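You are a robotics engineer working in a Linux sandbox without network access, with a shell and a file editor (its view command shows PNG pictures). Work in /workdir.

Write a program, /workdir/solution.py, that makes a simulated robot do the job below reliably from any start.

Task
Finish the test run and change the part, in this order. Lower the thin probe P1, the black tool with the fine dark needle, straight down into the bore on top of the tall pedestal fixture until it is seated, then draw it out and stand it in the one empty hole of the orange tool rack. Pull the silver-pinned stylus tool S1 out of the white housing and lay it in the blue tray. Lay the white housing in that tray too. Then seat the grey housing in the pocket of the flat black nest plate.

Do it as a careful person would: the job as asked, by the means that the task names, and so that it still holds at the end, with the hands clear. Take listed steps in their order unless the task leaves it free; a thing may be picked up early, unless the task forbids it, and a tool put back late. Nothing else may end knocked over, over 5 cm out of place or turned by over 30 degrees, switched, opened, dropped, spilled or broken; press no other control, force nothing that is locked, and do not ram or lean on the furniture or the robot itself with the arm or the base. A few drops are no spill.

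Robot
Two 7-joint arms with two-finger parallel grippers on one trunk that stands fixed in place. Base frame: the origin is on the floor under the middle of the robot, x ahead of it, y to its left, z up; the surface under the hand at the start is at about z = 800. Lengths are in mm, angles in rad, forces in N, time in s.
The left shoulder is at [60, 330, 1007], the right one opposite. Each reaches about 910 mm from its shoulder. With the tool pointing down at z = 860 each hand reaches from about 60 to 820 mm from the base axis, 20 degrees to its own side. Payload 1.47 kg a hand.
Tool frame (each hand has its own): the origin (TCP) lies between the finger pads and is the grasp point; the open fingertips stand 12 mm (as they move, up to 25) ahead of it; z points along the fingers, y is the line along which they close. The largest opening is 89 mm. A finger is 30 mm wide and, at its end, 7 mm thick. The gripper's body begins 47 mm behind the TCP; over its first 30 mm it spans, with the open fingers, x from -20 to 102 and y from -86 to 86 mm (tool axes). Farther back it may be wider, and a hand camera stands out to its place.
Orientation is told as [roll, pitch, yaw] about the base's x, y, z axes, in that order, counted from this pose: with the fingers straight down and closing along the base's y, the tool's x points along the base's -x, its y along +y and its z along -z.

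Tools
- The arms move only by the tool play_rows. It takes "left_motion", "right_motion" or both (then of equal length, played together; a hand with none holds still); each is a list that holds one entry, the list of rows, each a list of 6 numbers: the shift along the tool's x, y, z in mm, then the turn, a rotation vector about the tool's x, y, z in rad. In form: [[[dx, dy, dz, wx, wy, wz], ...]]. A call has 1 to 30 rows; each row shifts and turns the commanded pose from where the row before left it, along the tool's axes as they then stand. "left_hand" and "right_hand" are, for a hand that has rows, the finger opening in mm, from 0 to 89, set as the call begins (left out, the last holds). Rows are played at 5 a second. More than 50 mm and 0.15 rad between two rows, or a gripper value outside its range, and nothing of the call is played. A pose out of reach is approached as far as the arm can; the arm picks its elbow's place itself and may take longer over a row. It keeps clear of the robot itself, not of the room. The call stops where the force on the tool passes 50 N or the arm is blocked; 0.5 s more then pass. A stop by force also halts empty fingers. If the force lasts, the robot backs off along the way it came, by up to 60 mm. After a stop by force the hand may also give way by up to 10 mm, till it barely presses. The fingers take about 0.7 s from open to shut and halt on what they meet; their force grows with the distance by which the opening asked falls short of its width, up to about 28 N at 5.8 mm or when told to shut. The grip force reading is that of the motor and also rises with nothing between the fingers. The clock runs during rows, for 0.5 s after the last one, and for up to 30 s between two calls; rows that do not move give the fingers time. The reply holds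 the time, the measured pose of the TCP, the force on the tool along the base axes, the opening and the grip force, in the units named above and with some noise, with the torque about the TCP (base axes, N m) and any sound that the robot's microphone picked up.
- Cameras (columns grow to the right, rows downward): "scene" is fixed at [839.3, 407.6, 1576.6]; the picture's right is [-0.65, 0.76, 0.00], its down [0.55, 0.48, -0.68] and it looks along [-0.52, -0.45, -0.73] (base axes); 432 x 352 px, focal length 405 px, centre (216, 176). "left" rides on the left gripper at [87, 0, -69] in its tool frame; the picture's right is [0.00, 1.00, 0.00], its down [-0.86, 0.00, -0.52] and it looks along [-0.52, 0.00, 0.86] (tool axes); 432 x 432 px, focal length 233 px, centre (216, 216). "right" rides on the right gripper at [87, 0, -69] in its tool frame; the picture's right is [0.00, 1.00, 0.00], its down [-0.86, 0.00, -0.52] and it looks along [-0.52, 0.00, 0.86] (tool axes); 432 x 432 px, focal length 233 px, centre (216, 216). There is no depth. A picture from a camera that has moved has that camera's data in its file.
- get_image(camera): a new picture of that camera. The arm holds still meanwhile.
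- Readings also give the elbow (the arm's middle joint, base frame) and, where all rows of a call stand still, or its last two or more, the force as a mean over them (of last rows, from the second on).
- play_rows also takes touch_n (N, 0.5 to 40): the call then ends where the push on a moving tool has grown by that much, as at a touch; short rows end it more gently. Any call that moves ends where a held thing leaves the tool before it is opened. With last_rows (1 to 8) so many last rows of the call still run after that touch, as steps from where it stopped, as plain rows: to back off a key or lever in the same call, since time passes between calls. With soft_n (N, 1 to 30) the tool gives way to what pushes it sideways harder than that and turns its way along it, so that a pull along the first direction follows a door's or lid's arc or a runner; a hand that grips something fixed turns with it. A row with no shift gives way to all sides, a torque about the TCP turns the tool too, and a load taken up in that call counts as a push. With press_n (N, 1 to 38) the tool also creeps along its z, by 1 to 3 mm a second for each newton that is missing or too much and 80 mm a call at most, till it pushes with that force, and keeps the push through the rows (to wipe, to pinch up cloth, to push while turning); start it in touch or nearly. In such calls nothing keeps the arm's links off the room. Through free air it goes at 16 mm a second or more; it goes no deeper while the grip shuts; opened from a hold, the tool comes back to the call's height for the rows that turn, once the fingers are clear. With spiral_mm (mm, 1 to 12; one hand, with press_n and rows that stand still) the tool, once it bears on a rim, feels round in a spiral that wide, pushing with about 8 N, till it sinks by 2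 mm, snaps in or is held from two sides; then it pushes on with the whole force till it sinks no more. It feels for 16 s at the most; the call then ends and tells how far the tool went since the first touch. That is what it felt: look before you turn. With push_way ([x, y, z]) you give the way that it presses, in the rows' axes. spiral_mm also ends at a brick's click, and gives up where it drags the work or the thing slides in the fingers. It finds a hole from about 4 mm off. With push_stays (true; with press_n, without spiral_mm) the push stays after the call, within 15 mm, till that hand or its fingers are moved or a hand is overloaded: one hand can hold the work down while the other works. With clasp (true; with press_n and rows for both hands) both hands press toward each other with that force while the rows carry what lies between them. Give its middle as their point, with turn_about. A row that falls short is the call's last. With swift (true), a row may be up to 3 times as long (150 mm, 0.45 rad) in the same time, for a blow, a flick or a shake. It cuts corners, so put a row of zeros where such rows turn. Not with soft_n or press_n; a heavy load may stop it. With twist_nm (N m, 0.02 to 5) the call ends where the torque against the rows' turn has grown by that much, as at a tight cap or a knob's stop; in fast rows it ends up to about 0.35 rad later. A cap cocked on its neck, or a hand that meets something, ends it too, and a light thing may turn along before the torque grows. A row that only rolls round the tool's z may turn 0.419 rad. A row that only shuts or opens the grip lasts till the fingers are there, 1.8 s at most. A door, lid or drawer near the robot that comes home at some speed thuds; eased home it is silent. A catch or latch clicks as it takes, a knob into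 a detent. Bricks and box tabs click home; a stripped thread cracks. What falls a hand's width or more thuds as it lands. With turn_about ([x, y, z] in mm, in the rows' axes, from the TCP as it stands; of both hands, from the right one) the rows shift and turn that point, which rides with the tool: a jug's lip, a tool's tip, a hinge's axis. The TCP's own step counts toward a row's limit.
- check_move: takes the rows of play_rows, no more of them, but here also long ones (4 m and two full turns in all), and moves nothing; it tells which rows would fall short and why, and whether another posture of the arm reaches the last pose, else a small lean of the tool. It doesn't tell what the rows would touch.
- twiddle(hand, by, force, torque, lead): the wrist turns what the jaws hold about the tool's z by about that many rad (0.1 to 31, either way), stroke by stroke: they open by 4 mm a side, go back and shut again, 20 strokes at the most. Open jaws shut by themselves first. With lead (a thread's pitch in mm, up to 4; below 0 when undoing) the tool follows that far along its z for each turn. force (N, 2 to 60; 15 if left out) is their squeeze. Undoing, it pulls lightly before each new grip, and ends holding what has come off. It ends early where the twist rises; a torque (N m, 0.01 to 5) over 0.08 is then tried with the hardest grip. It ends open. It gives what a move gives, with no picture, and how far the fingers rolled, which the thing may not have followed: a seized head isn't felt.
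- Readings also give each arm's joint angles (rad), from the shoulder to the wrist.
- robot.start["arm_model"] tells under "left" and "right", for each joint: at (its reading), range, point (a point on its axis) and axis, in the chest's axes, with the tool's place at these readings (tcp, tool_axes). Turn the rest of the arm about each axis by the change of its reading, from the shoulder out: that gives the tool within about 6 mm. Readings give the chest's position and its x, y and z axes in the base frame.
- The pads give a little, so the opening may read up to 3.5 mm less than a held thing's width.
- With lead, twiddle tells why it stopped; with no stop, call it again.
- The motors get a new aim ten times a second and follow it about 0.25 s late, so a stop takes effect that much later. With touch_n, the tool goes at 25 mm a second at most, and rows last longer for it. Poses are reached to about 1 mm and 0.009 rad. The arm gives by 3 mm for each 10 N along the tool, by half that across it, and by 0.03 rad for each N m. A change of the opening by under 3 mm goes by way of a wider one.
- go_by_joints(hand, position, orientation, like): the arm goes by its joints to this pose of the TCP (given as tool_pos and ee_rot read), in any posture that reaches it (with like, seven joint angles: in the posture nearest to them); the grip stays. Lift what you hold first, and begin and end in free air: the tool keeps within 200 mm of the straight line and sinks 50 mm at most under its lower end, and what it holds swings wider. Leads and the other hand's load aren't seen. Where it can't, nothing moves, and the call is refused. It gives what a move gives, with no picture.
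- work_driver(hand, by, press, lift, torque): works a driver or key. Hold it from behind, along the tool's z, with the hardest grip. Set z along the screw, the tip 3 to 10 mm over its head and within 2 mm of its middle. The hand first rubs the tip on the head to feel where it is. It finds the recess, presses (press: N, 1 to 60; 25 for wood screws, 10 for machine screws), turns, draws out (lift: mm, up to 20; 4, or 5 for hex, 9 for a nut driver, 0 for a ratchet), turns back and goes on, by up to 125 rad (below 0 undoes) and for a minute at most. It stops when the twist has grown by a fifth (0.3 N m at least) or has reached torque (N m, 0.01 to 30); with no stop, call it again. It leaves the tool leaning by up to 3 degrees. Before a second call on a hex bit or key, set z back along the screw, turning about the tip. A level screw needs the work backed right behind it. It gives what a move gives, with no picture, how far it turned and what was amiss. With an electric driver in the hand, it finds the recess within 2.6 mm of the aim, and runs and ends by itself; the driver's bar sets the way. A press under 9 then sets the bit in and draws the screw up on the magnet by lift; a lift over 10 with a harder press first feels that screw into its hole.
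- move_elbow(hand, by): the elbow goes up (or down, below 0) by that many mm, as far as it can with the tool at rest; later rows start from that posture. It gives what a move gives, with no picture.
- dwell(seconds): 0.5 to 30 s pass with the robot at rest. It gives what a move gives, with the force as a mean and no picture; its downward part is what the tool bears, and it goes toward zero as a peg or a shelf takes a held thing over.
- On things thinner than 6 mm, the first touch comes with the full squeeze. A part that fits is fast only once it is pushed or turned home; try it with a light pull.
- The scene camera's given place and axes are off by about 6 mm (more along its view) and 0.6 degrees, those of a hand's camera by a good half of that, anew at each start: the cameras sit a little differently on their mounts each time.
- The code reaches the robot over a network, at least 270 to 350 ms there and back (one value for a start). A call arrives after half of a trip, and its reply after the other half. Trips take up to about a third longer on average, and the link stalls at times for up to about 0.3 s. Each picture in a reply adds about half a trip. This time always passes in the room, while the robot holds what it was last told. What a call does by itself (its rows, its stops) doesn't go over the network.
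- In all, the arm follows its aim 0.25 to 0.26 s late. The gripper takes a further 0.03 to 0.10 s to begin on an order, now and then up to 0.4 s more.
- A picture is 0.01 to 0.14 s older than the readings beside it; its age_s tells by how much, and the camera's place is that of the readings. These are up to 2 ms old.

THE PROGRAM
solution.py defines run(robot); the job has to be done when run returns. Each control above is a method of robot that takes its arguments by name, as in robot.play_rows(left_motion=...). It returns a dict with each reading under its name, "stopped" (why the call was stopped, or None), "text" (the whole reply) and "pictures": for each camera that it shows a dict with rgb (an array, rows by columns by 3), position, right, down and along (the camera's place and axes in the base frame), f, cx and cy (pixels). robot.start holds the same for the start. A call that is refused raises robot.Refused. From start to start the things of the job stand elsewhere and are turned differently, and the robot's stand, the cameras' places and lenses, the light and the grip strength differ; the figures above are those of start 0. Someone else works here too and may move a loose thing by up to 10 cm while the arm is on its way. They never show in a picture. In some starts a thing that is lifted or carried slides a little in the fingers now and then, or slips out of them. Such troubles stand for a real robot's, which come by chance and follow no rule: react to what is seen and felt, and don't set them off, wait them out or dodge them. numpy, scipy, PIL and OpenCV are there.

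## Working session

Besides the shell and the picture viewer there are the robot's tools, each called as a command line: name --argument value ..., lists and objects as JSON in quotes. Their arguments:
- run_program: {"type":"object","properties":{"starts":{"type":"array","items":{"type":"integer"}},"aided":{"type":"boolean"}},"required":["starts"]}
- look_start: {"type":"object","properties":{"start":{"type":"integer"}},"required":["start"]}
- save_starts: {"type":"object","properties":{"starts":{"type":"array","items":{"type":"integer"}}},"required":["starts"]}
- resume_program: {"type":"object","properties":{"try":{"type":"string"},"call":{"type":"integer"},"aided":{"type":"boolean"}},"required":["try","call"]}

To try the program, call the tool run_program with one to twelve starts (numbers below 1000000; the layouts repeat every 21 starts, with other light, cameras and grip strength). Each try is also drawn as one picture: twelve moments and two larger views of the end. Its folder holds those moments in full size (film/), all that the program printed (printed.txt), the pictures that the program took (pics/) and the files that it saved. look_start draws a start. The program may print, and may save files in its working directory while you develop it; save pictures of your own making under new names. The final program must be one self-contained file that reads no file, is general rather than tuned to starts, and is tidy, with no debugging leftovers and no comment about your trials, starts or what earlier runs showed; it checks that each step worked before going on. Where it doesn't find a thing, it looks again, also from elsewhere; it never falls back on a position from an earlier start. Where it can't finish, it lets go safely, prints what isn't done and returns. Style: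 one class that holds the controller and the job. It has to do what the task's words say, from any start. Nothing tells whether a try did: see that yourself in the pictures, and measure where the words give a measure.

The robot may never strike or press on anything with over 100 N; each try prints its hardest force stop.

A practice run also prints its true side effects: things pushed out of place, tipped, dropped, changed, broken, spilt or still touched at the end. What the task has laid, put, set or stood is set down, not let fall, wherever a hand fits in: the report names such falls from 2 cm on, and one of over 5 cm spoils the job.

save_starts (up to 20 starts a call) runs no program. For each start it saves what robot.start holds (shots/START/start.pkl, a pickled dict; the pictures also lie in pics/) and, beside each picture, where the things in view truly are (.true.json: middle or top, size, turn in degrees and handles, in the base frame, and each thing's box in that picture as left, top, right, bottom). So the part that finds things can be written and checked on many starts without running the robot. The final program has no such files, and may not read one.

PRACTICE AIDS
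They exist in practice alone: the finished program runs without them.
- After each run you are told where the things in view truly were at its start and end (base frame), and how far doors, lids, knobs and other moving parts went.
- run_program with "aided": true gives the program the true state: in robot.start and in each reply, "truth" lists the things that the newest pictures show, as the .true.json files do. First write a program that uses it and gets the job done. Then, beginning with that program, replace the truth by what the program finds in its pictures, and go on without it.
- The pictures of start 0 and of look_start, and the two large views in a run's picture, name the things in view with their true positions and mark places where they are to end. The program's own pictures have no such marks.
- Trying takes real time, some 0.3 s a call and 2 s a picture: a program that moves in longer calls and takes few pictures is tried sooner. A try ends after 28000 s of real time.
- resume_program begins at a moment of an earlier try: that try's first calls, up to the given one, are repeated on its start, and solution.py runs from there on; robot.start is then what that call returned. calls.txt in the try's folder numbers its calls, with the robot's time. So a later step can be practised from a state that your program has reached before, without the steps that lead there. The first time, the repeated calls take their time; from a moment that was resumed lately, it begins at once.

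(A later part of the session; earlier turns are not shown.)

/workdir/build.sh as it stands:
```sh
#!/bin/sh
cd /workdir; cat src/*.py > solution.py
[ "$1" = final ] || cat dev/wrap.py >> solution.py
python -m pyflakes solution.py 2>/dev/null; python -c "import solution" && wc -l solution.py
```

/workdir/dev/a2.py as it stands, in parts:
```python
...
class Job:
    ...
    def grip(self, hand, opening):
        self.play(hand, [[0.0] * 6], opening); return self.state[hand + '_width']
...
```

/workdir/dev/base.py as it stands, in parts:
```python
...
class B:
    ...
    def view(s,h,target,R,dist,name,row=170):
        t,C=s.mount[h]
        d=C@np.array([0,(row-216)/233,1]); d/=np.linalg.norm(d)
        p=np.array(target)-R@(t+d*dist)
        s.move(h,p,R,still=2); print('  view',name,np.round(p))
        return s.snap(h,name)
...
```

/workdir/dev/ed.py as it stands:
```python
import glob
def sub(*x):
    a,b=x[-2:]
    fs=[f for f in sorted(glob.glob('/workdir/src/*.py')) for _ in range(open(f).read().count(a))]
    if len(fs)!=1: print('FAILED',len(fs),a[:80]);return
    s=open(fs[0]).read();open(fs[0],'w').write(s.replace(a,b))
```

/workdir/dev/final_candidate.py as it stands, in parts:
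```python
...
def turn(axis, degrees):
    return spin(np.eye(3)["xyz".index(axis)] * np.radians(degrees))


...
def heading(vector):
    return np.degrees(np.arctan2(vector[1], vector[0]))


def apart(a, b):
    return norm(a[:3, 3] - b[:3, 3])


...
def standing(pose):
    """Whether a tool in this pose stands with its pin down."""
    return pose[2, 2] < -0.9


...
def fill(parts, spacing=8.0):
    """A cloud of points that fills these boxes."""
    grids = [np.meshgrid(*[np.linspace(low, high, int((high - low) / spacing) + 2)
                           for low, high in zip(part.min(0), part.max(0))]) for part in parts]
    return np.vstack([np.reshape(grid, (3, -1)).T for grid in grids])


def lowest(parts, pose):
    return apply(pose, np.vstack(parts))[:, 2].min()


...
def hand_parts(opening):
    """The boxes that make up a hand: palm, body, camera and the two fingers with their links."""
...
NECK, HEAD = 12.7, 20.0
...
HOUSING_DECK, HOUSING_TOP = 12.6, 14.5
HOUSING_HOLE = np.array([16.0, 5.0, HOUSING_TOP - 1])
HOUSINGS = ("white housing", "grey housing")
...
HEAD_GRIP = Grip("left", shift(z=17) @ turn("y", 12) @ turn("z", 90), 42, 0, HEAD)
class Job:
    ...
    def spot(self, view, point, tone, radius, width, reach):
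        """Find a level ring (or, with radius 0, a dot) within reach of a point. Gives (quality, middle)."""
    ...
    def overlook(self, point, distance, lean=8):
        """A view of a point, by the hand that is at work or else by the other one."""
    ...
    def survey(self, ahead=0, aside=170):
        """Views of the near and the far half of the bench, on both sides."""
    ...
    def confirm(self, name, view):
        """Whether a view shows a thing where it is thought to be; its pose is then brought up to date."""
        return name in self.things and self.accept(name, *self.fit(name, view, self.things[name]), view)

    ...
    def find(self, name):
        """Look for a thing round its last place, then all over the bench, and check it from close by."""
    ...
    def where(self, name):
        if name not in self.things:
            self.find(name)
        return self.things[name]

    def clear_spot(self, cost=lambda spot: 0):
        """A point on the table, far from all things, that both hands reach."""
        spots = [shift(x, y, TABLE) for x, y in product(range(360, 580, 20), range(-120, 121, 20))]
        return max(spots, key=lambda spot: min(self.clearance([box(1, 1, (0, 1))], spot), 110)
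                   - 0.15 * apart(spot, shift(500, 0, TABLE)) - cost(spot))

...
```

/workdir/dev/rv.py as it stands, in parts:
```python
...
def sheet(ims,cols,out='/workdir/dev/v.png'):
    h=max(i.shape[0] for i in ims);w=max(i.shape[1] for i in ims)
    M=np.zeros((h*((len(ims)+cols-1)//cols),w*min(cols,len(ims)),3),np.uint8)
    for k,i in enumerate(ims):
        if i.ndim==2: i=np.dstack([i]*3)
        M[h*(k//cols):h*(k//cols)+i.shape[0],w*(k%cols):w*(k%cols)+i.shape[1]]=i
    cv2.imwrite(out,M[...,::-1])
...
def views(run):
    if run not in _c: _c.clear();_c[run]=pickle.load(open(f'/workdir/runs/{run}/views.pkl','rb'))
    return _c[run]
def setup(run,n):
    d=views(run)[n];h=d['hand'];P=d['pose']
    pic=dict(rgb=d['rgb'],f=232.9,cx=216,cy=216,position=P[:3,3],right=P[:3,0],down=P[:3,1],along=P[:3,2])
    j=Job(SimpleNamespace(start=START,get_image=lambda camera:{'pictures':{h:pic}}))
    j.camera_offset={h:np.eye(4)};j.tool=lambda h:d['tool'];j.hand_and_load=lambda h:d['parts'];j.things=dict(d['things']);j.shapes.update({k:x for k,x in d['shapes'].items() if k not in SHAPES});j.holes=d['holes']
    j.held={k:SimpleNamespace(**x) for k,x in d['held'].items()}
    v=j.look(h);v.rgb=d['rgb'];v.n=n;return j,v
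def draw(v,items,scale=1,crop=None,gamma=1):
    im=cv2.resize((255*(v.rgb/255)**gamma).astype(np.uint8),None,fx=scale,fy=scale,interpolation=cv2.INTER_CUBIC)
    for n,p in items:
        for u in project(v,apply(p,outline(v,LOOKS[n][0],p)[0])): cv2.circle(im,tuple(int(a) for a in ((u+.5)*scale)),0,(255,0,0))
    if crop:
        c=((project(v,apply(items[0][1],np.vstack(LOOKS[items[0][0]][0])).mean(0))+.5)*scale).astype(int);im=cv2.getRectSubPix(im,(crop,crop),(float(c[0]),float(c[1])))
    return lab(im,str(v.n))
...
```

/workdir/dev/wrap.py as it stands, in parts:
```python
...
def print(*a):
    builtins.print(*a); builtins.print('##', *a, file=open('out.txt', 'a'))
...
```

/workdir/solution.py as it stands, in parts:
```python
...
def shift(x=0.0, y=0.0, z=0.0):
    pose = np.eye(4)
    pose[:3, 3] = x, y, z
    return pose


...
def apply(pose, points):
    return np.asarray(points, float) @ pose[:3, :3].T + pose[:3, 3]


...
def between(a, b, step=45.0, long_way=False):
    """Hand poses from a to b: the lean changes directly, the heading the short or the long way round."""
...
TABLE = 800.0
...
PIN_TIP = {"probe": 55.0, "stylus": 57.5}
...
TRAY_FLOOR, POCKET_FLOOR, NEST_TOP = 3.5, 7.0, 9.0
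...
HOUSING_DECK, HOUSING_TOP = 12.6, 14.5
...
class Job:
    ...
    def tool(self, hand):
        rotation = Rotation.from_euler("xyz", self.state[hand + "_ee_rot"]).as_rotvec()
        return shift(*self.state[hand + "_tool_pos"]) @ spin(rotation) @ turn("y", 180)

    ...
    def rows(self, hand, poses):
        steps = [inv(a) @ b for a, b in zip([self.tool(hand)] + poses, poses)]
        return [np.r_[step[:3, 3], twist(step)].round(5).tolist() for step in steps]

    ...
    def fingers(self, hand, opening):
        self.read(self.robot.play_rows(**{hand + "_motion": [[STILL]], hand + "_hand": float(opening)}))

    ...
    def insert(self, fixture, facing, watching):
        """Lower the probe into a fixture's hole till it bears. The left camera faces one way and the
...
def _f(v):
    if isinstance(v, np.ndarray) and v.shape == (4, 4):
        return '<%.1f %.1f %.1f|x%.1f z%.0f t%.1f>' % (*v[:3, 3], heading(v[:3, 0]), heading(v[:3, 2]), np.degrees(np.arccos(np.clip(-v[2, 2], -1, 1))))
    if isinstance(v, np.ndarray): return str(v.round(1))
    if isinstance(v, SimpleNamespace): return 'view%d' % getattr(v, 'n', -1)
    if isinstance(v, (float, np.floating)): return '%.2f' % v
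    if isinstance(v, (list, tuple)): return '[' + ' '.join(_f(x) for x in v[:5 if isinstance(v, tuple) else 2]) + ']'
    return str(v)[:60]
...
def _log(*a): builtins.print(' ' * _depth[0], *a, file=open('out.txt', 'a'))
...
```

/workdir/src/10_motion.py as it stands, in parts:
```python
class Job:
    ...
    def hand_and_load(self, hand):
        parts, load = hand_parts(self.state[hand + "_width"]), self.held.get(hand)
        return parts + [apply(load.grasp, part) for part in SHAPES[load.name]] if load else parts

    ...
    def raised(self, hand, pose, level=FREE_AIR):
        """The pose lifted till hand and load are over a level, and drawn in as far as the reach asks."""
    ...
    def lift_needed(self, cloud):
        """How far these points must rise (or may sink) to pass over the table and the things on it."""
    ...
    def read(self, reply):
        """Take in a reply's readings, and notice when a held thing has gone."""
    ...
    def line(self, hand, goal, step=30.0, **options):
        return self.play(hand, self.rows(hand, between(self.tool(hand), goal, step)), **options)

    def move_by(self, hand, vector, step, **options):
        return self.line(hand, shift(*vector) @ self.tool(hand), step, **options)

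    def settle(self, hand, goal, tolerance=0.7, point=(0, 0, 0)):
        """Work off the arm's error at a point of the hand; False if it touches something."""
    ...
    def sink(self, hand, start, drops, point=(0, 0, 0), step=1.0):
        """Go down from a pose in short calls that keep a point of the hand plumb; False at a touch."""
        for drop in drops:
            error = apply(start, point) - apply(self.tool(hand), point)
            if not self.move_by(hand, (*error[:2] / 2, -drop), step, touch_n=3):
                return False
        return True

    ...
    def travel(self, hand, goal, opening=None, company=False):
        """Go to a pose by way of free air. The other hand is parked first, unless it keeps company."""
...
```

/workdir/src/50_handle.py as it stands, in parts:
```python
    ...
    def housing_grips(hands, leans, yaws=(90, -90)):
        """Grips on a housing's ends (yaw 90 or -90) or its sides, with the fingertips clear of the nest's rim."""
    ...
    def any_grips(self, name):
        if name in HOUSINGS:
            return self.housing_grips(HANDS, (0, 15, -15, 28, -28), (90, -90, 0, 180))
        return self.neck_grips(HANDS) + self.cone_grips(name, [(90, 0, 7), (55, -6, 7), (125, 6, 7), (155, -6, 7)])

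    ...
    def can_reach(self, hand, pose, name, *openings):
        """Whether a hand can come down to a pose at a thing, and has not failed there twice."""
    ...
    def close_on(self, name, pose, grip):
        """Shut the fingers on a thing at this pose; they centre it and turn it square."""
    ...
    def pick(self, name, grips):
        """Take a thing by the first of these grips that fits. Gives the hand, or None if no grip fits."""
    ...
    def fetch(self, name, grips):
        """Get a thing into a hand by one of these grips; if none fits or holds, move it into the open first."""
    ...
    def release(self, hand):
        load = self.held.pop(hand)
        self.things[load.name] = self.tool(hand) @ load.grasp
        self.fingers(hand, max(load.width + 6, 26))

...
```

View /workdir/dev/v.png

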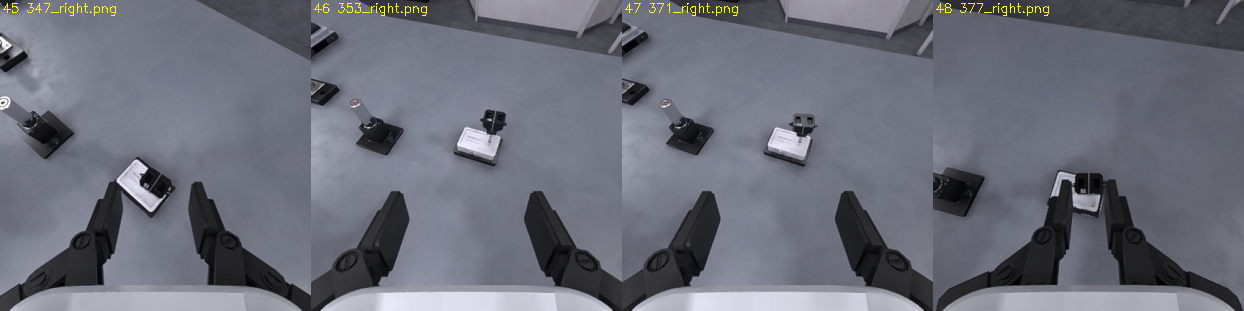

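```bash
cd /workdir && python - <<'E'
import sys; sys.path.insert(0,'dev')
from ed import sub
sub('''        for holder, size, floor in (("tray", (80, 30), TRAY_FLOOR), ("nest", (30, 20), POCKET_FLOOR)):
            if holder != name and holder in self.things:
                if (np.abs(apply(inv(self.things[holder]), point)[:2]) < size).all():
                    return floor
        return 0.0
''','''        floors = [("white housing", (31, 20), HOUSING_DECK)] if name in PIN_TIP else []
        for holder, size, floor in floors + [("tray", (80, 30), TRAY_FLOOR), ("nest", (30, 20), POCKET_FLOOR)]:
            if holder != name and holder in self.things:
                if (np.abs(apply(inv(self.things[holder]), point)[:2]) < size).all():
                    return round(self.things[holder][2, 3] - TABLE) + floor
        return 0.0
''')
E
cat > dev/stress2.py <<'E'

# ---------------- practice only: let go of loads over holes and holders ----------------
_S = SimpleNamespace(rng=None, left={'probe': 3, 'stylus': 1, 'white housing': 1, 'grey housing': 1})
def _drop(self, p):
    if _S.rng is None: _S.rng = np.random.default_rng(int(self.robot.start['pictures']['left']['rgb'].sum()))
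    for hand, l in list(self.held.items()):
        if _S.left[l.name] and _S.rng.random() < p.get(l.name, 0):
            _S.left[l.name] -= 1
            _log('FORCED DROP', l.name, _f(self.tool(hand) @ l.grasp))
            self.fingers(hand, l.width + 14); self.robot.dwell(seconds=0.5)
            self.robot.play_rows(**{hand + '_motion': [self.rows(hand, between(self.tool(hand), shift(z=25) @ self.tool(hand), 8))]})
            self.fingers(hand, l.squeeze); self.fingers(hand, l.squeeze)
def _after(name, p):
    f = getattr(Job, name)
    def g(self, *a, **k):
        r = f(self, *a, **k); _drop(self, p); return r
    setattr(Job, name, g)
_after('sight_needle', {'probe': .35})
_after('pick', {'stylus': .7, 'white housing': .5})
_after('hover', {'stylus': .7, 'white housing': .6, 'grey housing': .7})
E
./build.sh && cat dev/stress2.py >> solution.py
```

```text
1325 solution.py
```

run_program --starts '[112,113,1,2,4,5]' --aided true

```text
start 112: the program ran to its end; ended at 1827 s after 766 calls; force stops 0; side effects: none; picture: runs/039_start112/film.png
truly, at the start (base frame, mm): thin probe tool middle [597.0, -33.0, 810.0], turned -164.0 degrees; pedestal fixture bore top [647.0, 41.0, 850.0], turned -90.0 degrees; left tool rack hole top [400.0, 204.0, 804.0], turned -90.0 degrees; stylus tool middle [689.0, -144.0, 843.0], turned -84.0 degrees; blue parts tray top [400.0, -230.0, 803.0], turned -90.0 degrees; reader housing middle [684.0, -127.0, 814.0], turned -90.0 degrees; reader housing middle [219.0, 82.0, 807.0], turned 8.0 degrees; nest plate pocket top [684.0, -127.0, 807.0], turned -90.0 degrees; thick probe tool middle [400.0, 149.0, 837.0], turned -90.0 degrees; stylus tool middle [400.0, 96.0, 838.0], turned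 -90.0 degrees; tool rack middle [400.0, 150.0, 820.0], turned -90.0 degrees; parts tray middle [400.0, -230.0, 807.0], turned -90.0 degrees; key tool middle [700.0, 244.0, 850.0], turned -90.0 degrees; pedestal fixture middle [647.0, 41.0, 841.0], turned -90.0 degrees; rotary fixture middle [700.0, 234.0, 820.0], turned -90.0 degrees; nest plate middle [684.0, -127.0, 805.0], turned -90.0 degrees
truly, at the end (base frame, mm): thin probe tool middle [400.0, 203.0, 837.0], turned -45.0 degrees; pedestal fixture bore top [646.0, 41.0, 850.0], turned -90.0 degrees; left tool rack hole top [400.0, 204.0, 804.0], turned -90.0 degrees; stylus tool middle [412.0, -675.0, 810.0], turned 149.0 degrees; blue parts tray top [400.0, -230.0, 803.0], turned -90.0 degrees; reader housing middle [683.0, -127.0, 814.0], turned -90.0 degrees; reader housing middle [219.0, 82.0, 807.0], turned 8.0 degrees; nest plate pocket top [684.0, -127.0, 807.0], turned -90.0 degrees; memory card middle [268.0, -640.0, 820.0], turned -90.0 degrees; parts tray middle [400.0, -230.0, 807.0], turned -90.0 degrees; memory card middle [240.0, -640.0, 820.0], turned -90.0 degrees; memory card middle [212.0, -640.0, 820.0], turned -90.0 degrees; card stand middle [240.0, -640.0, 807.0], turned -90.0 degrees; thick probe tool middle [400.0, 149.0, 837.0], turned -90.0 degrees; tool rack middle [400.0, 150.0, 820.0], turned -90.0 degrees; stylus tool middle [400.0, 96.0, 838.0], turned -90.0 degrees
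truly, parts that move: slotted core turns from 0 (shut) to 90 (open) degrees: 0 at the start, 0 to 0 on the way, 0 at the end; scale power key slides from 0 (shut) to 1 (open) mm: -0 at the start, -0 to -0 on the way, -0 at the end
While laying stylus S1 in the tray: the stylus slipped out of the fingers
While laying stylus S1 in the tray: the stylus is not found
While laying stylus S1 in the tray: the stylus is not found
While laying stylus S1 in the tray: the stylus is not found
While laying stylus S1 in the tray: the stylus is not found
While laying stylus S1 in the tray: the stylus is not found
While laying stylus S1 in the tray: the stylus is not found
While laying stylus S1 in the tray: the stylus is not found
While laying stylus S1 in the tray: the stylus is not found
While laying stylus S1 in the tray: the left arm finds no way
While laying stylus S1 in the tray: the stylus is not found
While laying stylus S1 in the tray: the stylus is not found
While laying stylus S1 in the tray: the stylus is not found
While laying stylus S1 in the tray: the stylus is not found
Not done: laying stylus S1 in the tray; laying the white housing in the tray; making sure that S1 still lies in the tray; seating the grey housing in the nest plate

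start 113: the program ran to its end; ended at 1193 s after 677 calls; force stops 0; side effects: none; picture: runs/039_start113/film.png
truly, at the start (base frame, mm): thin probe tool middle [597.0, 67.0, 810.0], turned -164.0 degrees; pedestal fixture bore top [647.0, 141.0, 850.0], turned -90.0 degrees; left tool rack hole top [400.0, 304.0, 804.0], turned -90.0 degrees; stylus tool middle [689.0, -44.0, 843.0], turned -84.0 degrees; blue parts tray top [400.0, -130.0, 803.0], turned -90.0 degrees; reader housing middle [684.0, -28.0, 814.0], turned -90.0 degrees; reader housing middle [421.0, 61.0, 807.0], turned -154.0 degrees; nest plate pocket top [684.0, -28.0, 807.0], turned -90.0 degrees; stylus tool middle [400.0, 196.0, 838.0], turned -90.0 degrees; thick probe tool middle [400.0, 249.0, 837.0], turned -90.0 degrees; tool rack middle [400.0, 250.0, 820.0], turned -90.0 degrees; parts tray middle [400.0, -130.0, 807.0], turned -90.0 degrees; pedestal fixture middle [647.0, 141.0, 841.0], turned -90.0 degrees; key tool middle [700.0, 344.0, 850.0], turned -90.0 degrees; rotary fixture middle [700.0, 334.0, 820.0], turned -90.0 degrees; nest plate middle [684.0, -28.0, 805.0], turned -90.0 degrees
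truly, at the end (base frame, mm): thin probe tool middle [400.0, 304.0, 837.0], turned -45.0 degrees; pedestal fixture bore top [646.0, 141.0, 850.0], turned -90.0 degrees; left tool rack hole top [400.0, 304.0, 804.0], turned -90.0 degrees; stylus tool middle [401.0, -170.0, 814.0], turned -180.0 degrees; blue parts tray top [400.0, -130.0, 803.0], turned -90.0 degrees; reader housing middle [400.0, -93.0, 811.0], turned -90.0 degrees; reader housing middle [684.0, -28.0, 814.0], turned -91.0 degrees; nest plate pocket top [684.0, -28.0, 807.0], turned -90.0 degrees; memory card middle [268.0, -540.0, 820.0], turned -90.0 degrees; thick probe tool middle [400.0, 249.0, 837.0], turned -90.0 degrees; memory card middle [240.0, -540.0, 820.0], turned -90.0 degrees; memory card middle [212.0, -540.0, 820.0], turned -90.0 degrees; card stand middle [240.0, -540.0, 807.0], turned -90.0 degrees; tool rack middle [400.0, 250.0, 820.0], turned -90.0 degrees; stylus tool middle [400.0, 196.0, 838.0], turned -90.0 degrees; first block dowel pin middle [290.0, -650.0, 825.0], slid to 0.0 (shut 0.0, open 12.0)
truly, parts that move: slotted core turns from 0 (shut) to 90 (open) degrees: 0 at the start, 0 to 0 on the way, 0 at the end; scale power key slides from 0 (shut) to 1 (open) mm: -0 at the start, -0 to -0 on the way, -0 at the end; first block dowel pin slides from 0 (shut) to 12 (open) mm: 0 at the start, 0 to 0 on the way, 0 at the end
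While seating probe P1 in the pedestal's bore: the probe is not in the left hand
While seating probe P1 in the pedestal's bore: the probe is not in the left hand
While seating probe P1 in the pedestal's bore: the probe slipped out of the fingers
While seating probe P1 in the pedestal's bore: the probe is not in the left hand
While seating probe P1 in the pedestal's bore: the probe slipped out of the fingers
While seating probe P1 in the pedestal's bore: the probe is not in the right hand
While seating probe P1 in the pedestal's bore: the probe slipped out of the fingers
While seating probe P1 in the pedestal's bore: the probe slipped out of the fingers
While seating probe P1 in the pedestal's bore: the probe slipped out of the fingers
While seating probe P1 in the pedestal's bore: the probe slipped out of the fingers
While laying the white housing in the tray: the white housing slipped out of the fingers
The job is done.

start 1: the program ran to its end; ended at 2920 s after 1611 calls; force stops 0; side effects: housing was dropped, not set down; picture: runs/039_start1/film.png
truly, at the start (base frame, mm): thin probe tool middle [647.0, 17.0, 810.0], turned -164.0 degrees; pedestal fixture bore top [697.0, 91.0, 850.0], turned -90.0 degrees; left tool rack hole top [450.0, 254.0, 804.0], turned -90.0 degrees; stylus tool middle [739.0, -94.0, 843.0], turned -84.0 degrees; blue parts tray top [450.0, -180.0, 803.0], turned -90.0 degrees; reader housing middle [734.0, -78.0, 814.0], turned -90.0 degrees; reader housing middle [350.0, 183.0, 807.0], turned -148.0 degrees; nest plate pocket top [734.0, -78.0, 807.0], turned -90.0 degrees; thick probe tool middle [450.0, 199.0, 837.0], turned -90.0 degrees; stylus tool middle [450.0, 146.0, 838.0], turned -90.0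 degrees; tool rack middle [450.0, 200.0, 820.0], turned -90.0 degrees; parts tray middle [450.0, -180.0, 807.0], turned -90.0 degrees
truly, at the end (base frame, mm): thin probe tool middle [450.0, 254.0, 837.0], turned -45.0 degrees; pedestal fixture bore top [695.0, 93.0, 850.0], turned -91.0 degrees; left tool rack hole top [450.0, 254.0, 804.0], turned -90.0 degrees; stylus tool middle [454.0, -221.0, 814.0], turned 177.0 degrees; blue parts tray top [451.0, -179.0, 803.0], turned -90.0 degrees; reader housing middle [451.0, -141.0, 811.0], turned -90.0 degrees; reader housing middle [759.0, -75.0, 814.0], turned -91.0 degrees; nest plate pocket top [760.0, -76.0, 807.0], turned -91.0 degrees; memory card middle [318.0, -590.0, 820.0], turned -90.0 degrees; memory card middle [290.0, -590.0, 820.0], turned -90.0 degrees; memory card middle [262.0, -590.0, 820.0], turned -90.0 degrees; card stand middle [290.0, -590.0, 807.0], turned -90.0 degrees; thick probe tool middle [450.0, 199.0, 837.0], turned -89.0 degrees; tool rack middle [450.0, 200.0, 820.0], turned -90.0 degrees; first block dowel pin middle [340.0, -700.0, 825.0], slid to 0.0 (shut 0.0, open 12.0); stylus tool middle [450.0, 146.0, 838.0], turned -90.0 degrees
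truly, parts that move: slotted core turns from 0 (shut) to 90 (open) degrees: 0 at the start, 0 to 0 on the way, 0 at the end; first block dowel pin slides from 0 (shut) to 12 (open) mm: 0 at the start, 0 to 0 on the way, 0 at the end
al's bore: the probe slipped out of the fingers
While seating probe P1 in the pedestal's bore: the probe slipped out of the fingers
While seating probe P1 in the pedestal's bore: the probe is not in the left hand
While seating probe P1 in the pedestal's bore: the probe slipped out of the fingers
While seating probe P1 in the pedestal's bore: the probe slipped out of the fingers
While seating probe P1 in the pedestal's bore: the probe slipped out of the fingers
While seating probe P1 in the pedestal's bore: the left arm finds no way
While seating probe P1 in the pedestal's bore: the left arm finds no way
While seating probe P1 in the pedestal's bore: the probe slipped out of the fingers
While standing P1 in the rack: the probe slipped out of the fingers
While standing P1 in the rack: the probe slipped out of the fingers
While standing P1 in the rack: the probe is not in the left hand
While laying stylus S1 in the tray: the stylus slipped out of the fingers
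While laying the white housing in the tray: the white housing slipped out of the fingers
While seating the grey housing in the nest plate: the grey housing slipped out of the fingers
While seating the grey housing in the nest plate: the grey housing slipped out of the fingers
While seating the grey housing in the nest plate: the grey housing does not go down into the pocket
While seating the grey housing in the nest plate: the grey housing does not go down into the pocket
While seating the grey housing in the nest plate: the grey housing does not go down into the pocket
While seating the grey housing in the nest plate: the grey housing does not go down into the pocket
While seating the grey housing in the nest plate: the grey housing does not go down into the pocket
While seating the grey housing in the nest plate: the grey housing does not go down into the pocket
While seating the grey housing in the nest plate: the grey housing does not go down into the pocket
While seating the grey housing in the nest plate: the grey housing does not go down into the pocket
While seating the grey housing in the nest plate: the grey housing does not go down into the pocket
While seating the grey housing in the nest plate: the grey housing does not go down into the pocket
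While seating the grey housing in the nest plate: the grey housing does not go down into the pocket
While seating the grey housing in the nest plate: the grey housing does not go down into the pocket
Not done: seating the grey housing in the nest plate

start 2: the program ran to its end; ended at 2112 s after 1209 calls; force stops 0; side effects: none; picture: runs/039_start2/film.png
truly, at the start (base frame, mm): thin probe tool middle [647.0, 67.0, 810.0], turned -164.0 degrees; pedestal fixture bore top [697.0, 141.0, 850.0], turned -90.0 degrees; left tool rack hole top [450.0, 304.0, 804.0], turned -90.0 degrees; stylus tool middle [739.0, -44.0, 843.0], turned -84.0 degrees; blue parts tray top [450.0, -130.0, 803.0], turned -90.0 degrees; reader housing middle [734.0, -28.0, 814.0], turned -90.0 degrees; reader housing middle [254.0, 164.0, 807.0], turned 134.0 degrees; nest plate pocket top [734.0, -28.0, 807.0], turned -90.0 degrees; stylus tool middle [450.0, 196.0, 838.0], turned -90.0 degrees; thick probe tool middle [450.0, 249.0, 837.0], turned -90.0 degrees; tool rack middle [450.0, 250.0, 820.0], turned -90.0 degrees; parts tray middle [450.0, -130.0, 807.0], turned -90.0 degrees; pedestal fixture middle [697.0, 141.0, 841.0], turned -90.0 degrees
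truly, at the end (base frame, mm): thin probe tool middle [451.0, 304.0, 837.0], turned 135.0 degrees; pedestal fixture bore top [697.0, 141.0, 850.0], turned -90.0 degrees; left tool rack hole top [450.0, 304.0, 804.0], turned -90.0 degrees; stylus tool middle [450.0, -170.0, 814.0], turned 0.0 degrees; blue parts tray top [450.0, -130.0, 803.0], turned -90.0 degrees; reader housing middle [449.0, -93.0, 811.0], turned -90.0 degrees; reader housing middle [765.0, -37.0, 814.0], turned 90.0 degrees; nest plate pocket top [765.0, -38.0, 807.0], turned -90.0 degrees; memory card middle [318.0, -540.0, 820.0], turned -90.0 degrees; memory card middle [290.0, -540.0, 820.0], turned -90.0 degrees; memory card middle [262.0, -540.0, 820.0], turned -90.0 degrees; card stand middle [290.0, -540.0, 807.0], turned -90.0 degrees; thick probe tool middle [450.0, 249.0, 837.0], turned -90.0 degrees; tool rack middle [450.0, 250.0, 820.0], turned -90.0 degrees; first block dowel pin middle [340.0, -650.0, 825.0], slid to 0.0 (shut 0.0, open 12.0); stylus tool middle [450.0, 196.0, 838.0], turned -90.0 degrees
truly, parts that move: slotted core turns from 0 (shut) to 90 (open) degrees: 0 at the start, 0 to 0 on the way, 0 at the end; first block dowel pin slides from 0 (shut) to 12 (open) mm: 0 at the start, 0 to 0 on the way, 0 at the end
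While seating probe P1 in the pedestal's bore: the probe slipped out of the fingers
While seating probe P1 in the pedestal's bore: the probe slipped out of the fingers
While seating probe P1 in the pedestal's bore: the probe slipped out of the fingers
While seating probe P1 in the pedestal's bore: the probe slipped out of the fingers
While laying stylus S1 in the tray: the stylus slipped out of the fingers
While laying the white housing in the tray: the white housing slipped out of the fingers
While seating the grey housing in the nest plate: the grey housing slipped out of the fingers
While seating the grey housing in the nest plate: the grey housing does not go down into the pocket
While seating the grey housing in the nest plate: the grey housing does not go down into the pocket
While seating the grey housing in the nest plate: the grey housing does not go down into the pocket
While seating the grey housing in the nest plate: the grey housing does not go down into the pocket
While seating the grey housing in the nest plate: the grey housing does not go down into the pocket
While seating the grey housing in the nest plate: the grey housing does not go down into the pocket
While seating the grey housing in the nest plate: the grey housing slipped out of the fingers
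While seating the grey housing in the nest plate: the grey housing does not go down into the pocket
While seating the grey housing in the nest plate: the grey housing does not go down into the pocket
While seating the grey housing in the nest plate: the grey housing does not go down into the pocket
While seating the grey housing in the nest plate: the grey housing does not go down into the pocket
While seating the grey housing in the nest plate: the grey housing does not go down into the pocket
While seating the grey housing in the nest plate: the grey housing does not go down into the pocket
Not done: seating the grey housing in the nest plate

start 4: the program ran to its end; ended at 1099 s after 586 calls; force stops 0; side effects: housing was dropped, not set down; housing was dropped, not set down; picture: runs/039_start4/film.png
truly, at the start (base frame, mm): thin probe tool middle [597.0, -33.0, 810.0], turned -164.0 degrees; pedestal fixture bore top [647.0, 41.0, 850.0], turned -90.0 degrees; left tool rack hole top [400.0, 204.0, 804.0], turned -90.0 degrees; stylus tool middle [689.0, -144.0, 843.0], turned -84.0 degrees; blue parts tray top [400.0, -230.0, 803.0], turned -90.0 degrees; reader housing middle [684.0, -128.0, 814.0], turned -90.0 degrees; reader housing middle [261.0, 45.0, 807.0], turned -135.0 degrees; nest plate pocket top [684.0, -128.0, 807.0], turned -90.0 degrees; stylus tool middle [400.0, 96.0, 838.0], turned -90.0 degrees; thick probe tool middle [400.0, 149.0, 837.0], turned -90.0 degrees; tool rack middle [400.0, 150.0, 820.0], turned -90.0 degrees; parts tray middle [400.0, -230.0, 807.0], turned -90.0 degrees; pedestal fixture middle [647.0, 41.0, 841.0], turned -90.0 degrees; key tool middle [700.0, 244.0, 850.0],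 turned -90.0 degrees; nest plate middle [684.0, -128.0, 805.0], turned -90.0 degrees
truly, at the end (base frame, mm): thin probe tool middle [400.0, 204.0, 837.0], turned -45.0 degrees; pedestal fixture bore top [646.0, 43.0, 850.0], turned -90.0 degrees; left tool rack hole top [400.0, 204.0, 804.0], turned -90.0 degrees; stylus tool middle [400.0, -275.0, 814.0], turned -1.0 degrees; blue parts tray top [400.0, -230.0, 803.0], turned -90.0 degrees; reader housing middle [400.0, -200.0, 811.0], turned -65.0 degrees; reader housing middle [684.0, -128.0, 814.0], turned -90.0 degrees; nest plate pocket top [685.0, -127.0, 807.0], turned -90.0 degrees; memory card middle [268.0, -640.0, 820.0], turned -90.0 degrees; parts tray middle [400.0, -230.0, 807.0], turned -90.0 degrees; memory card middle [240.0, -640.0, 820.0], turned -90.0 degrees; memory card middle [212.0, -640.0, 820.0], turned -90.0 degrees; card stand middle [240.0, -640.0, 807.0], turned -90.0 degrees; thick probe tool middle [400.0, 149.0, 837.0], turned -90.0 degrees; tool rack middle [400.0, 150.0, 820.0], turned -90.0 degrees; stylus tool middle [400.0, 96.0, 838.0], turned -90.0 degrees
truly, parts that move: slotted core turns from 0 (shut) to 90 (open) degrees: 0 at the start, 0 to 0 on the way, 0 at the end
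While standing P1 in the rack: the probe slipped out of the fingers
While laying stylus S1 in the tray: the stylus slipped out of the fingers
While laying the white housing in the tray: the white housing slipped out of the fingers
While laying the white housing in the tray: the white housing is not in the right hand
While laying the white housing in the tray: no grip fits the white housing
While laying the white housing in the tray: no grip fits the white housing
While seating the grey housing in the nest plate: the grey housing slipped out of the fingers
The job is done.

start 5: the program ran to its end; ended at 1060 s after 560 calls; force stops 0; side effects: none; picture: runs/039_start5/film.png
truly, at the start (base frame, mm): thin probe tool middle [647.0, -33.0, 810.0], turned -164.0 degrees; pedestal fixture bore top [697.0, 41.0, 850.0], turned -90.0 degrees; left tool rack hole top [450.0, 204.0, 804.0], turned -90.0 degrees; stylus tool middle [739.0, -144.0, 843.0], turned -84.0 degrees; blue parts tray top [450.0, -230.0, 803.0], turned -90.0 degrees; reader housing middle [734.0, -128.0, 814.0], turned -90.0 degrees; reader housing middle [259.0, -182.0, 807.0], turned 9.0 degrees; nest plate pocket top [734.0, -128.0, 807.0], turned -90.0 degrees; stylus tool middle [450.0, 96.0, 838.0], turned -90.0 degrees; thick probe tool middle [450.0, 149.0, 837.0], turned -90.0 degrees; tool rack middle [450.0, 150.0, 820.0], turned -90.0 degrees; parts tray middle [450.0, -230.0, 807.0], turned -90.0 degrees; pedestal fixture middle [697.0, 41.0, 841.0], turned -90.0 degrees
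truly, at the end (base frame, mm): thin probe tool middle [451.0, 204.0, 837.0], turned -45.0 degrees; pedestal fixture bore top [696.0, 41.0, 850.0], turned -90.0 degrees; left tool rack hole top [450.0, 204.0, 804.0], turned -90.0 degrees; stylus tool middle [450.0, -271.0, 814.0], turned -1.0 degrees; blue parts tray top [450.0, -230.0, 803.0], turned -90.0 degrees; reader housing middle [450.0, -192.0, 811.0], turned -90.0 degrees; reader housing middle [736.0, -131.0, 814.0], turned 95.0 degrees; nest plate pocket top [736.0, -131.0, 807.0], turned -85.0 degrees; memory card middle [318.0, -640.0, 820.0], turned -90.0 degrees; memory card middle [290.0, -640.0, 820.0], turned -90.0 degrees; memory card middle [262.0, -640.0, 820.0], turned -90.0 degrees; card stand middle [290.0, -640.0, 807.0], turned -90.0 degrees; parts tray middle [450.0, -230.0, 807.0], turned -90.0 degrees; thick probe tool middle [450.0, 149.0, 837.0], turned -90.0 degrees; check weight middle [310.0, 710.0, 835.0], turned -90.0 degrees; hex peg middle [460.0, 715.0, 834.0], turned -90.0 degrees
truly, parts that move: slotted core turns from 0 (shut) to 90 (open) degrees: 0 at the start, 0 to 0 on the way, 0 at the end
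While standing P1 in the rack: the probe slipped out of the fingers
While standing P1 in the rack: the probe slipped out of the fingers
While standing P1 in the rack: the probe slipped out of the fingers
While laying stylus S1 in the tray: the stylus slipped out of the fingers
While laying the white housing in the tray: the white housing slipped out of the fingers
The job is done.
```

```bash
cd /workdir && f=runs/039_start2/out.txt; n=$(grep -n "FORCED DROP grey" $f | head -1 | cut -d: -f1); tail -n +$n $f | grep -vE "settle -> True|seat_grey|pick ->|candidates|line -> False" | sed 's/^ *//' | cut -c1-150 | head -42; echo; grep -h -A4 "press_home()" runs/035*/out.txt runs/039_start[12]/out.txt | grep "sink -> False" | sed 's/.*low //' | tr '\n' ' '
```

```text
FORCED DROP grey housing <704.7 -28.3 898.7|x89.6 z73 t179.6>
! put the grey housing slipped out of the fingers w 0.1 42.0
## While seating the grey housing in the nest plate: the grey housing slipped out of the fingers
868 pick(grey housing)
868 find(grey housing)
TRUE reader housing [665. -27. 807.] [94.0, 180, [800.0, 814.0]]
878 confirm(nest view72) -> True 0.99 <733.8 -28.6 800.0|x90.0 z0 t180.0>
886 confirm(grey housing view73) -> True 0.98 <665.5 -27.3 800.0|x94.3 z0 t180.0>
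896 sink -> True err [ 1.3 -0.   1.3] F [-0.3, -0.2, 0.0] low 808.79
901 close_on(grey housing right <660.1 -27.2 827.6|x4.6 z4 t15.8>) -> None w 61.7 f 28.1 G <-2.3 0.0 28.0|x-90.0 z0 t15.8>
902 put(right nest)
906 confirm(nest view74) -> True 0.99 <733.6 -28.8 800.0|x89.9 z0 t180.0>
919 sink -> False err [-0.7 -0.1  0.2] F [-0.1, 1.1, 1.3] low 807.03
922 press_home()
925 swing(right <744.3 -24.0 922.1|x-155.9 z24 t14.0>) -> False 
932 confirm(grey housing view75) -> True 0.98 <731.7 -29.6 807.0|x89.5 z-0 t180.0>
947 sink -> False err [-0.2 -0.   2.6] F [-0.2, 0.9, 1.6] low 821.44
948 move_by(right [ 1.9  0.9 -0. ] 1.20) -> True low 821.72
950 move_by(right [-5.  0.  0.] 1.20) -> True low 821.32
952 move_by(right [10. -0. -0.] 1.20) -> True low 821.43
954 move_by(right [-5.  0.  0.] 1.20) -> True low 821.42
956 move_by(right [0. 5. 0.] 1.20) -> True low 821.34
959 move_by(right [ -0. -10.  -0.] 1.20) -> True low 821.23
961 move_by(right [0. 5. 0.] 1.20) -> True low 821.33
962 move_by(right [-5.  0.  0.] 1.20) -> True low 821.34
965 move_by(right [10. -0. -0.] 1.20) -> True low 821.36
967 move_by(right [-5.  0.  0.] 1.20) -> True low 821.54
969 move_by(right [0. 5. 0.] 1.20) -> True low 821.44
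972 move_by(right [ -0. -10.  -0.] 1.20) -> True low 821.33
973 move_by(right [0. 5. 0.] 1.20) -> True low 821.33
! press_home the grey housing does not go down into the pocket w 0.0 42.0
## While seating the grey housing in the nest plate: the grey housing does not go down into the pocket
977 pick(grey housing)
986 confirm(grey housing view76) -> True 1.00 <736.3 -29.7 807.0|x89.5 z-0 t180.0>
996 sink -> True err [0.5 0.2 1.4] F [0.2, -0.7, -0.5] low 815.80
1002 close_on(grey housing right <730.6 -28.9 834.8|x-0.4 z-1 t15.9>) -> None w 61.9 f 27.9 G <-2.1 0.0 28.3|x-90.0 z0 t15.9>
1003 put(right nest)
1007 confirm(nest view77) -> True 0.99 <737.3 -29.0 800.0|x89.2 z0 t180.0>
1020 sink -> False err [ 0.3 -0.   0.2] F [0.0, 0.3, 0.7] low 807.14
1023 press_home()
1027 swing(right <744.3 -25.9 922.2|x-156.0 z24 t14.0>) -> False 
TRUE reader housing [737. -29. 814.] [89.0, 180, [807.0, 821.0]]

820.93 819.64 819.69 819.39 819.60 819.88 819.54 819.90 819.72 819.64 819.63 819.54 821.68 821.29 821.72 821.54 821.50 821.43 821.55 821.53 821.44 822.23 821.48 821.61 821.26 
```

```bash
cd /workdir && grep -h "FORCED DROP stylus" runs/039_*/out.txt | sed 's/.*stylus//' | tr '\n' ' '; echo; grep -h -B6 "close_on the probe is not in the left" runs/039_start113/out.txt runs/039_start1/out.txt | grep -E "close_on|line|settle" | sed 's/^ *//' | cut -c1-140; cat > dev/t17.py <<'E'
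from rv import *
import re
R={0:[],1:[]};ims=[]
for run in [os.path.basename(p) for p in sorted(glob.glob('/workdir/runs/03[3459]_*'))]:
    txt=open(f'/workdir/runs/{run}/out.txt').read()
    for m in re.finditer(r'(?:confirm|candidates)\((\w+ housing) \[?view(\d+)\]?\) -> (?:True |\[\[)([\d.]+) <([-\d.]+) ([-\d.]+) ([-\d.]+)\|x([-\d.]+)',txt):
        name,n=m[1],int(m[2]);x,y,z,a=map(float,m.groups()[3:]);P=shift(x,y,z)@turn('z',a)
        j,v=setup(run,n)
        if float(m[3])<.78 or not 185<apart(v.pose,P)<240 or ('stylus' in j.things and apart(j.things['stylus'],P)<70): continue
        t=[t for t in views(run)[n]['truth'] or [] if t['name']=='reader housing' and norm(np.array(t['centre'][:2])-(x,y))<12]
        up=int(not t or t[0]['tilt']<90)
        q=max(j.spot(v,apply(P@turn('z',e),HOUSING_HOLE),'dark',0,2.0,3)[0] for e in (0,180))
        R[up].append((round(q,2),name[0],run[:3]+run[9:],n,draw(v,[(name,P)],2,200)))
for k in R: R[k].sort(key=lambda r:r[0])
print('down',[r[:2] for r in R[0]]);print('up',len(R[1]),[r[:4] for r in R[1][:8]],np.median([r[0] for r in R[1]]))
sheet([r[4] for r in R[0][-2:]+R[1][:4]],6)
E
python dev/t17.py
```

```text
 <738.5 -93.0 907.2|x4.4 z-85 t0.1>  <395.4 -320.6 916.9|x-89.3 z90 t75.1>  <737.1 -43.7 908.0|x-173.7 z-84 t0.2>  <687.1 -144.1 907.1|x-174.2 z96 t0.2>  <741.0 -144.1 907.7|x6.1 z96 t0.3> 
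153 settle -> True err [-0.1  0.1  0.6] 0.4 F [0.4, -0.3, 1.0]
154 close_on(probe right <595.4 71.8 827.3|x105.7 z180 t0.4>) -> None w 13.0 f 26.2 G <-28.2 0.0 17.2|x180.0 z0 t90.1>
173 settle -> True err [-0.1 -0.   0.1] 0.2 F [0.7, 0.1, 0.5]
176 line -> False err [-0.8  4.6  1.4] 0.5 F [-0.3, 0.8, -0.2]
! close_on the probe is not in the left hand w 13.5 0.0
226 settle -> True err [-0.1 -0.2 -0.4] 0.3 F [0.1, -0.9, 0.1]
227 close_on(probe right <540.2 -2.9 826.5|x89.6 z-154 t0.3>) -> None w 12.8 f 25.9 G <-27.7 0.0 16.6|x0.0 z-0 t89.9>
244 settle -> True err [0.5 0.5 0.1] 0.5 F [0.2, -0.4, -0.5]
248 settle -> True err [-0.3  0.1  0.5] 0.3 F [0.4, 1.3, -0.1]
! close_on the probe is not in the left hand w 12.8 25.3
340 settle -> True err [-0.1  0.2  0.2] 0.2 F [-0.2, 0.5, -0.1]
342 close_on(probe right <558.7 -19.5 827.1|x15.4 z105 t0.2>) -> None w 12.9 f 26.0 G <-27.9 0.0 17.1|x179.8 z-0 t90.0>
357 settle -> True err [-0.9 -0.2 -0.6] 0.4 F [-0.1, -0.1, 0.9]
360 line -> False err [0.7 5.3 3.7] 0.1 F [0.6, 0.7, 0.3]
! close_on the probe is not in the left hand w 12.9 22.2
421 settle -> True err [-0.1  0.5 -0.1] 0.3 F [-0.2, 0.0, -0.1]
423 close_on(probe right <544.2 -53.8 827.3|x-8.1 z-98 t0.2>) -> None w 13.3 f 27.3 G <-27.8 0.0 17.3|x-0.2 z-0 t90.0>
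439 settle -> True err [ 0.7 -0.8 -0.4] 0.1 F [0.4, 0.8, -0.2]
442 line -> False err [-1.6  0.9 -0.4] 0.1 F [0.8, 0.3, -0.4]
! close_on the probe is not in the left hand w 13.3 22.3
1204 settle -> True err [ 0.5 -0.4 -0.1] 0.1 F [-0.4, 0.2, 0.5]
1205 close_on(probe right <365.4 92.8 826.9|x-100.5 z80 t0.0>) -> None w 13.0 f 27.7 G <-28.3 0.0 16.9|x0.0 z-0 t90.0>
1221 settle -> True err [0.5 0.5 0.3] 0.0 F [-0.2, 0.2, 0.6]
1224 line -> False err [-0.8  5.9  3.7] 0.3 F [-0.2, 1.3, -0.2]
! close_on the probe is not in the left hand w 13.0 0.0
down [(0.17, 'w'), (0.17, 'w'), (0.19, 'w'), (0.21, 'g'), (0.22, 'w'), (0.23, 'g'), (0.23, 'g'), (0.23, 'g'), (0.23, 'w'), (0.24, 'g'), (0.24, 'g'), (0.24, 'g'), (0.24, 'w'), (0.24, 'w'), (0.25, 'w'), (0.26, 'g'), (0.27, 'g'), (0.27, 'g'), (0.28, 'g'), (0.28, 'g'), (0.29, 'g'), (0.29, 'g'), (0.29, 'w'), (0.3, 'g'), (0.31, 'g'), (0.31, 'g'), (0.32, 'g'), (0.32, 'g'), (0.33, 'g'), (0.33, 'g'), (0.33, 'g'), (0.33, 'g'), (0.33, 'g'), (0.33, 'w'), (0.35, 'w'), (0.35, 'w'), (0.36, 'g'), (0.36, 'g'), (0.36, 'g'), (0.36, 'w'), (0.37, 'g'), (0.38, 'g'), (0.38, 'g'), (0.38, 'w'), (0.39, 'g'), (0.41, 'g'), (0.41, 'g'), (0.44, 'g'), (0.44, 'g'), (0.49, 'g'), (0.49, 'g'), (0.53, 'g'), (0.56, 'w'), (0.58, 'w')]
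up 146 [(0.83, 'g', '03412', 36), (0.83, 'g', '035110', 39), (0.84, 'g', '035110', 36), (0.85, 'w', '035110', 32), (0.87, 'w', '03412', 32), (0.87, 'w', '03412', 34), (0.87, 'w', '035110', 34), (0.89, 'g', '0394', 70)] 0.95
```

View /workdir/dev/v.png

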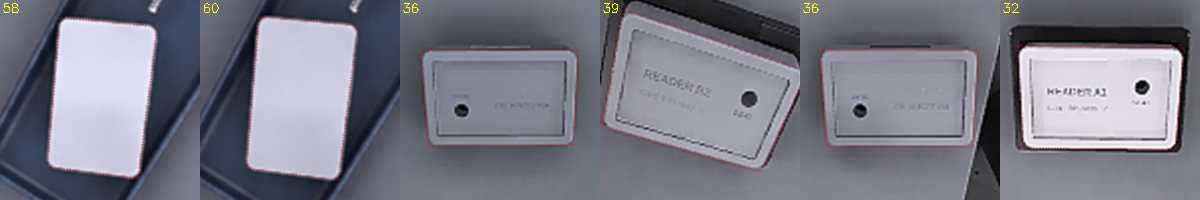

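```bash
cd /workdir && python - <<'E'
import sys; sys.path.insert(0,'dev')
from ed import sub
sub('''        over = over @ shift(y=(inv(over) @ goal)[1, 3])
''','''        over = over @ shift(y=(inv(over) @ goal)[1, 3])
        if hand in self.held:
            over = goal @ shift(x=-42)
            lift = self.lift_needed(apply(over, fill(self.hand_and_load(hand))))
            over = self.raised(hand, shift(z=lift + 4) @ over, TABLE)
''')
sub('''        self.line(hand, self.raised(hand, shift(z=50) @ goal, TABLE), 15)
        if self.line(hand, shift(z=20) @ goal, 5, touch_n=4):
            self.sink(hand, goal, (8, 5, 3, 5, 8), step=1.2)
        self.release(hand)
''','''        self.set_down(hand, goal)
''')
sub("self.travel(hand, shift(z=50) @ goal)\n","self.travel(hand, shift(z=32) @ goal)\n")
sub('''    def put(self, hand, places, holder=None):
''','''    def set_down(self, hand, goal):
        self.line(hand, self.raised(hand, shift(z=32) @ goal, TABLE), 8)
        if self.line(hand, shift(z=20) @ goal, 5, touch_n=4):
            self.sink(hand, goal, (8, 5, 3, 5, 8), step=1.2)
        self.release(hand)

    def put(self, hand, places, holder=None):
''')
sub('''    # ---- The probe
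''','''    def turn_over(self, name):
        """Roll a housing over its long side on a clear spot, in two quarter turns."""
        first, second = self.housing_grips(["right"], (-55, 35), [90])
        on_side = shift(z=20) @ turn("x", SGN) @ shift(z=-HOUSING_TOP / 2)
        poses = [inv(first.grasp), on_side @ inv(first.grasp),
                 on_side @ shift(z=HOUSING_TOP) @ turn("x", 180) @ inv(second.grasp), inv(second.grasp)]
        hand = self.fetch(name, self.any_grips(name))
        spot = self.clear_spot()
        places = [spot @ turn("z", yaw) for yaw in range(0, 360, 30)]
        self.put(hand, [place for place in places
                        if all(self.can_reach("right", place @ pose, name, first.opening) for pose in poses)])
        if not self.pick(name, [first]):
            raise RuntimeError(f"the {name} cannot be turned over")
        place = self.tool("right") @ self.held["right"].grasp
        place[2, 3] = TABLE
        self.move_by("right", (0, 0, 20), 5)
        self.set_down("right", place @ poses[1])
        self.line("right", place @ poses[2], 1.5)
        self.settle("right", place @ poses[2])
        self.close_on(name, place @ poses[2] @ second.grasp, second)
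        self.move_by("right", (0, 0, 20), 5)
        self.set_down("right", place @ poses[3])
        self.things[name] = shift(*place[:3, 3]) @ turn("z", heading(place[:3, 0]))

    def face_up(self, name):
        """Turn a housing over if it has fallen on its face, so that its hole does not show."""
        view = self.overlook(self.where(name)[:3, 3], 200)
        if self.confirm(name, view):
            holes = [apply(self.things[name] @ turn("z", end), HOUSING_HOLE) for end in (0, 180)]
            if max(self.spot(view, hole, "dark", 0, 2, 4)[0] for hole in holes) < 0.7:
                self.turn_over(name)

    # ---- The probe
''')
sub('''                for name in set(self.lost) - {*PIN_TIP, *HOUSINGS}:
                    self.find(name)
''','''                for name in sorted(set(self.lost) - set(PIN_TIP)):
                    self.find(name)
                    if name in HOUSINGS and not standing(self.where("stylus")):
                        self.face_up(name)
''')
sub('''        if not home:
''','''        if not home:
            self.lost["grey housing"] = self.things.pop("grey housing")
''')
sub("(6 if grip.width == NECK else 1.5)","(6 if grip.width <= HEAD else 1.5)")
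sub('''shift(z=-80), HEAD_GRIP.opening, company=True)''','''shift(z=-80), HALF_OPEN, company=True)''')
sub('''        hands = np.vstack([apply(pose, fill(hand_parts(56), 20)) for pose in (giving, taking, taking @ shift(z=-80))])
''','''        hands = np.vstack([apply(pose, fill(hand_parts(HALF_OPEN), 20))
                           for pose in (giving, taking, taking @ shift(z=-80))])
''')
sub("self.fingers(empty, 56)","self.fingers(empty, HALF_OPEN)")
sub("WIDE_OPEN = 88\n","WIDE_OPEN, HALF_OPEN = 88, 56\n")
sub("rounds = [self.survey, lambda: self.survey(90, 300)]","rounds = [self.survey, lambda: self.survey(90, 300), lambda: self.survey(0, 600)]")
sub('''        cell = 2.5
        x, y = np.meshgrid(np.arange(160, 950, cell), np.clip(view.pose[1, 3], -150, 150) + np.arange(-400, 400, cell))
''','''        cell, aside = 2.5, view.pose[1, 3]
        middle = aside if abs(aside) > 500 else np.clip(aside, -150, 150)
        x, y = np.meshgrid(np.arange(160, 950, cell), middle + np.arange(-400, 400, cell))
''')
E
cat > /tmp/q.py <<'E'
import sys; sys.path.insert(0,'/workdir/dev')
from rv import *
j,v=setup('039_start2',73)
for leans in ((-55,35),(55,-35)):
  for s in (90,-90):
    first, second = j.housing_grips(["right"], leans, [90])
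    on_side = shift(z=20) @ turn("x", s) @ shift(z=-HOUSING_TOP / 2)
    poses = [inv(first.grasp), on_side @ inv(first.grasp), on_side @ shift(z=HOUSING_TOP) @ turn("x", 180) @ inv(second.grasp), inv(second.grasp)]
    spot=j.clear_spot()
    print(leans,s,[round(lowest(hand_parts(62)[:3],p)) for p in poses],[round(p[2,2],2) for p in poses],spot[:2,3],[y for y in range(0,360,30) if all(j.can_reach('right',spot@turn('z',y)@p,'grey housing',76) for p in poses)])
E
python /tmp/q.py
```

```text
(-55, 35) 90 [-28, -143, -124, 52] [np.float64(-0.57), np.float64(0.82), np.float64(0.57), np.float64(-0.82)] [520.  60.] []
(-55, 35) -90 [-28, 59, -24, 52] [np.float64(-0.57), np.float64(-0.82), np.float64(-0.57), np.float64(-0.82)] [520.  60.] []
(55, -35) 90 [25, 23, 29, 16] [np.float64(-0.57), np.float64(-0.82), np.float64(-0.57), np.float64(-0.82)] [520.  60.] [60]
(55, -35) -90 [25, -152, -141, 16] [np.float64(-0.57), np.float64(0.82), np.float64(0.57), np.float64(-0.82)] [520.  60.] []
```

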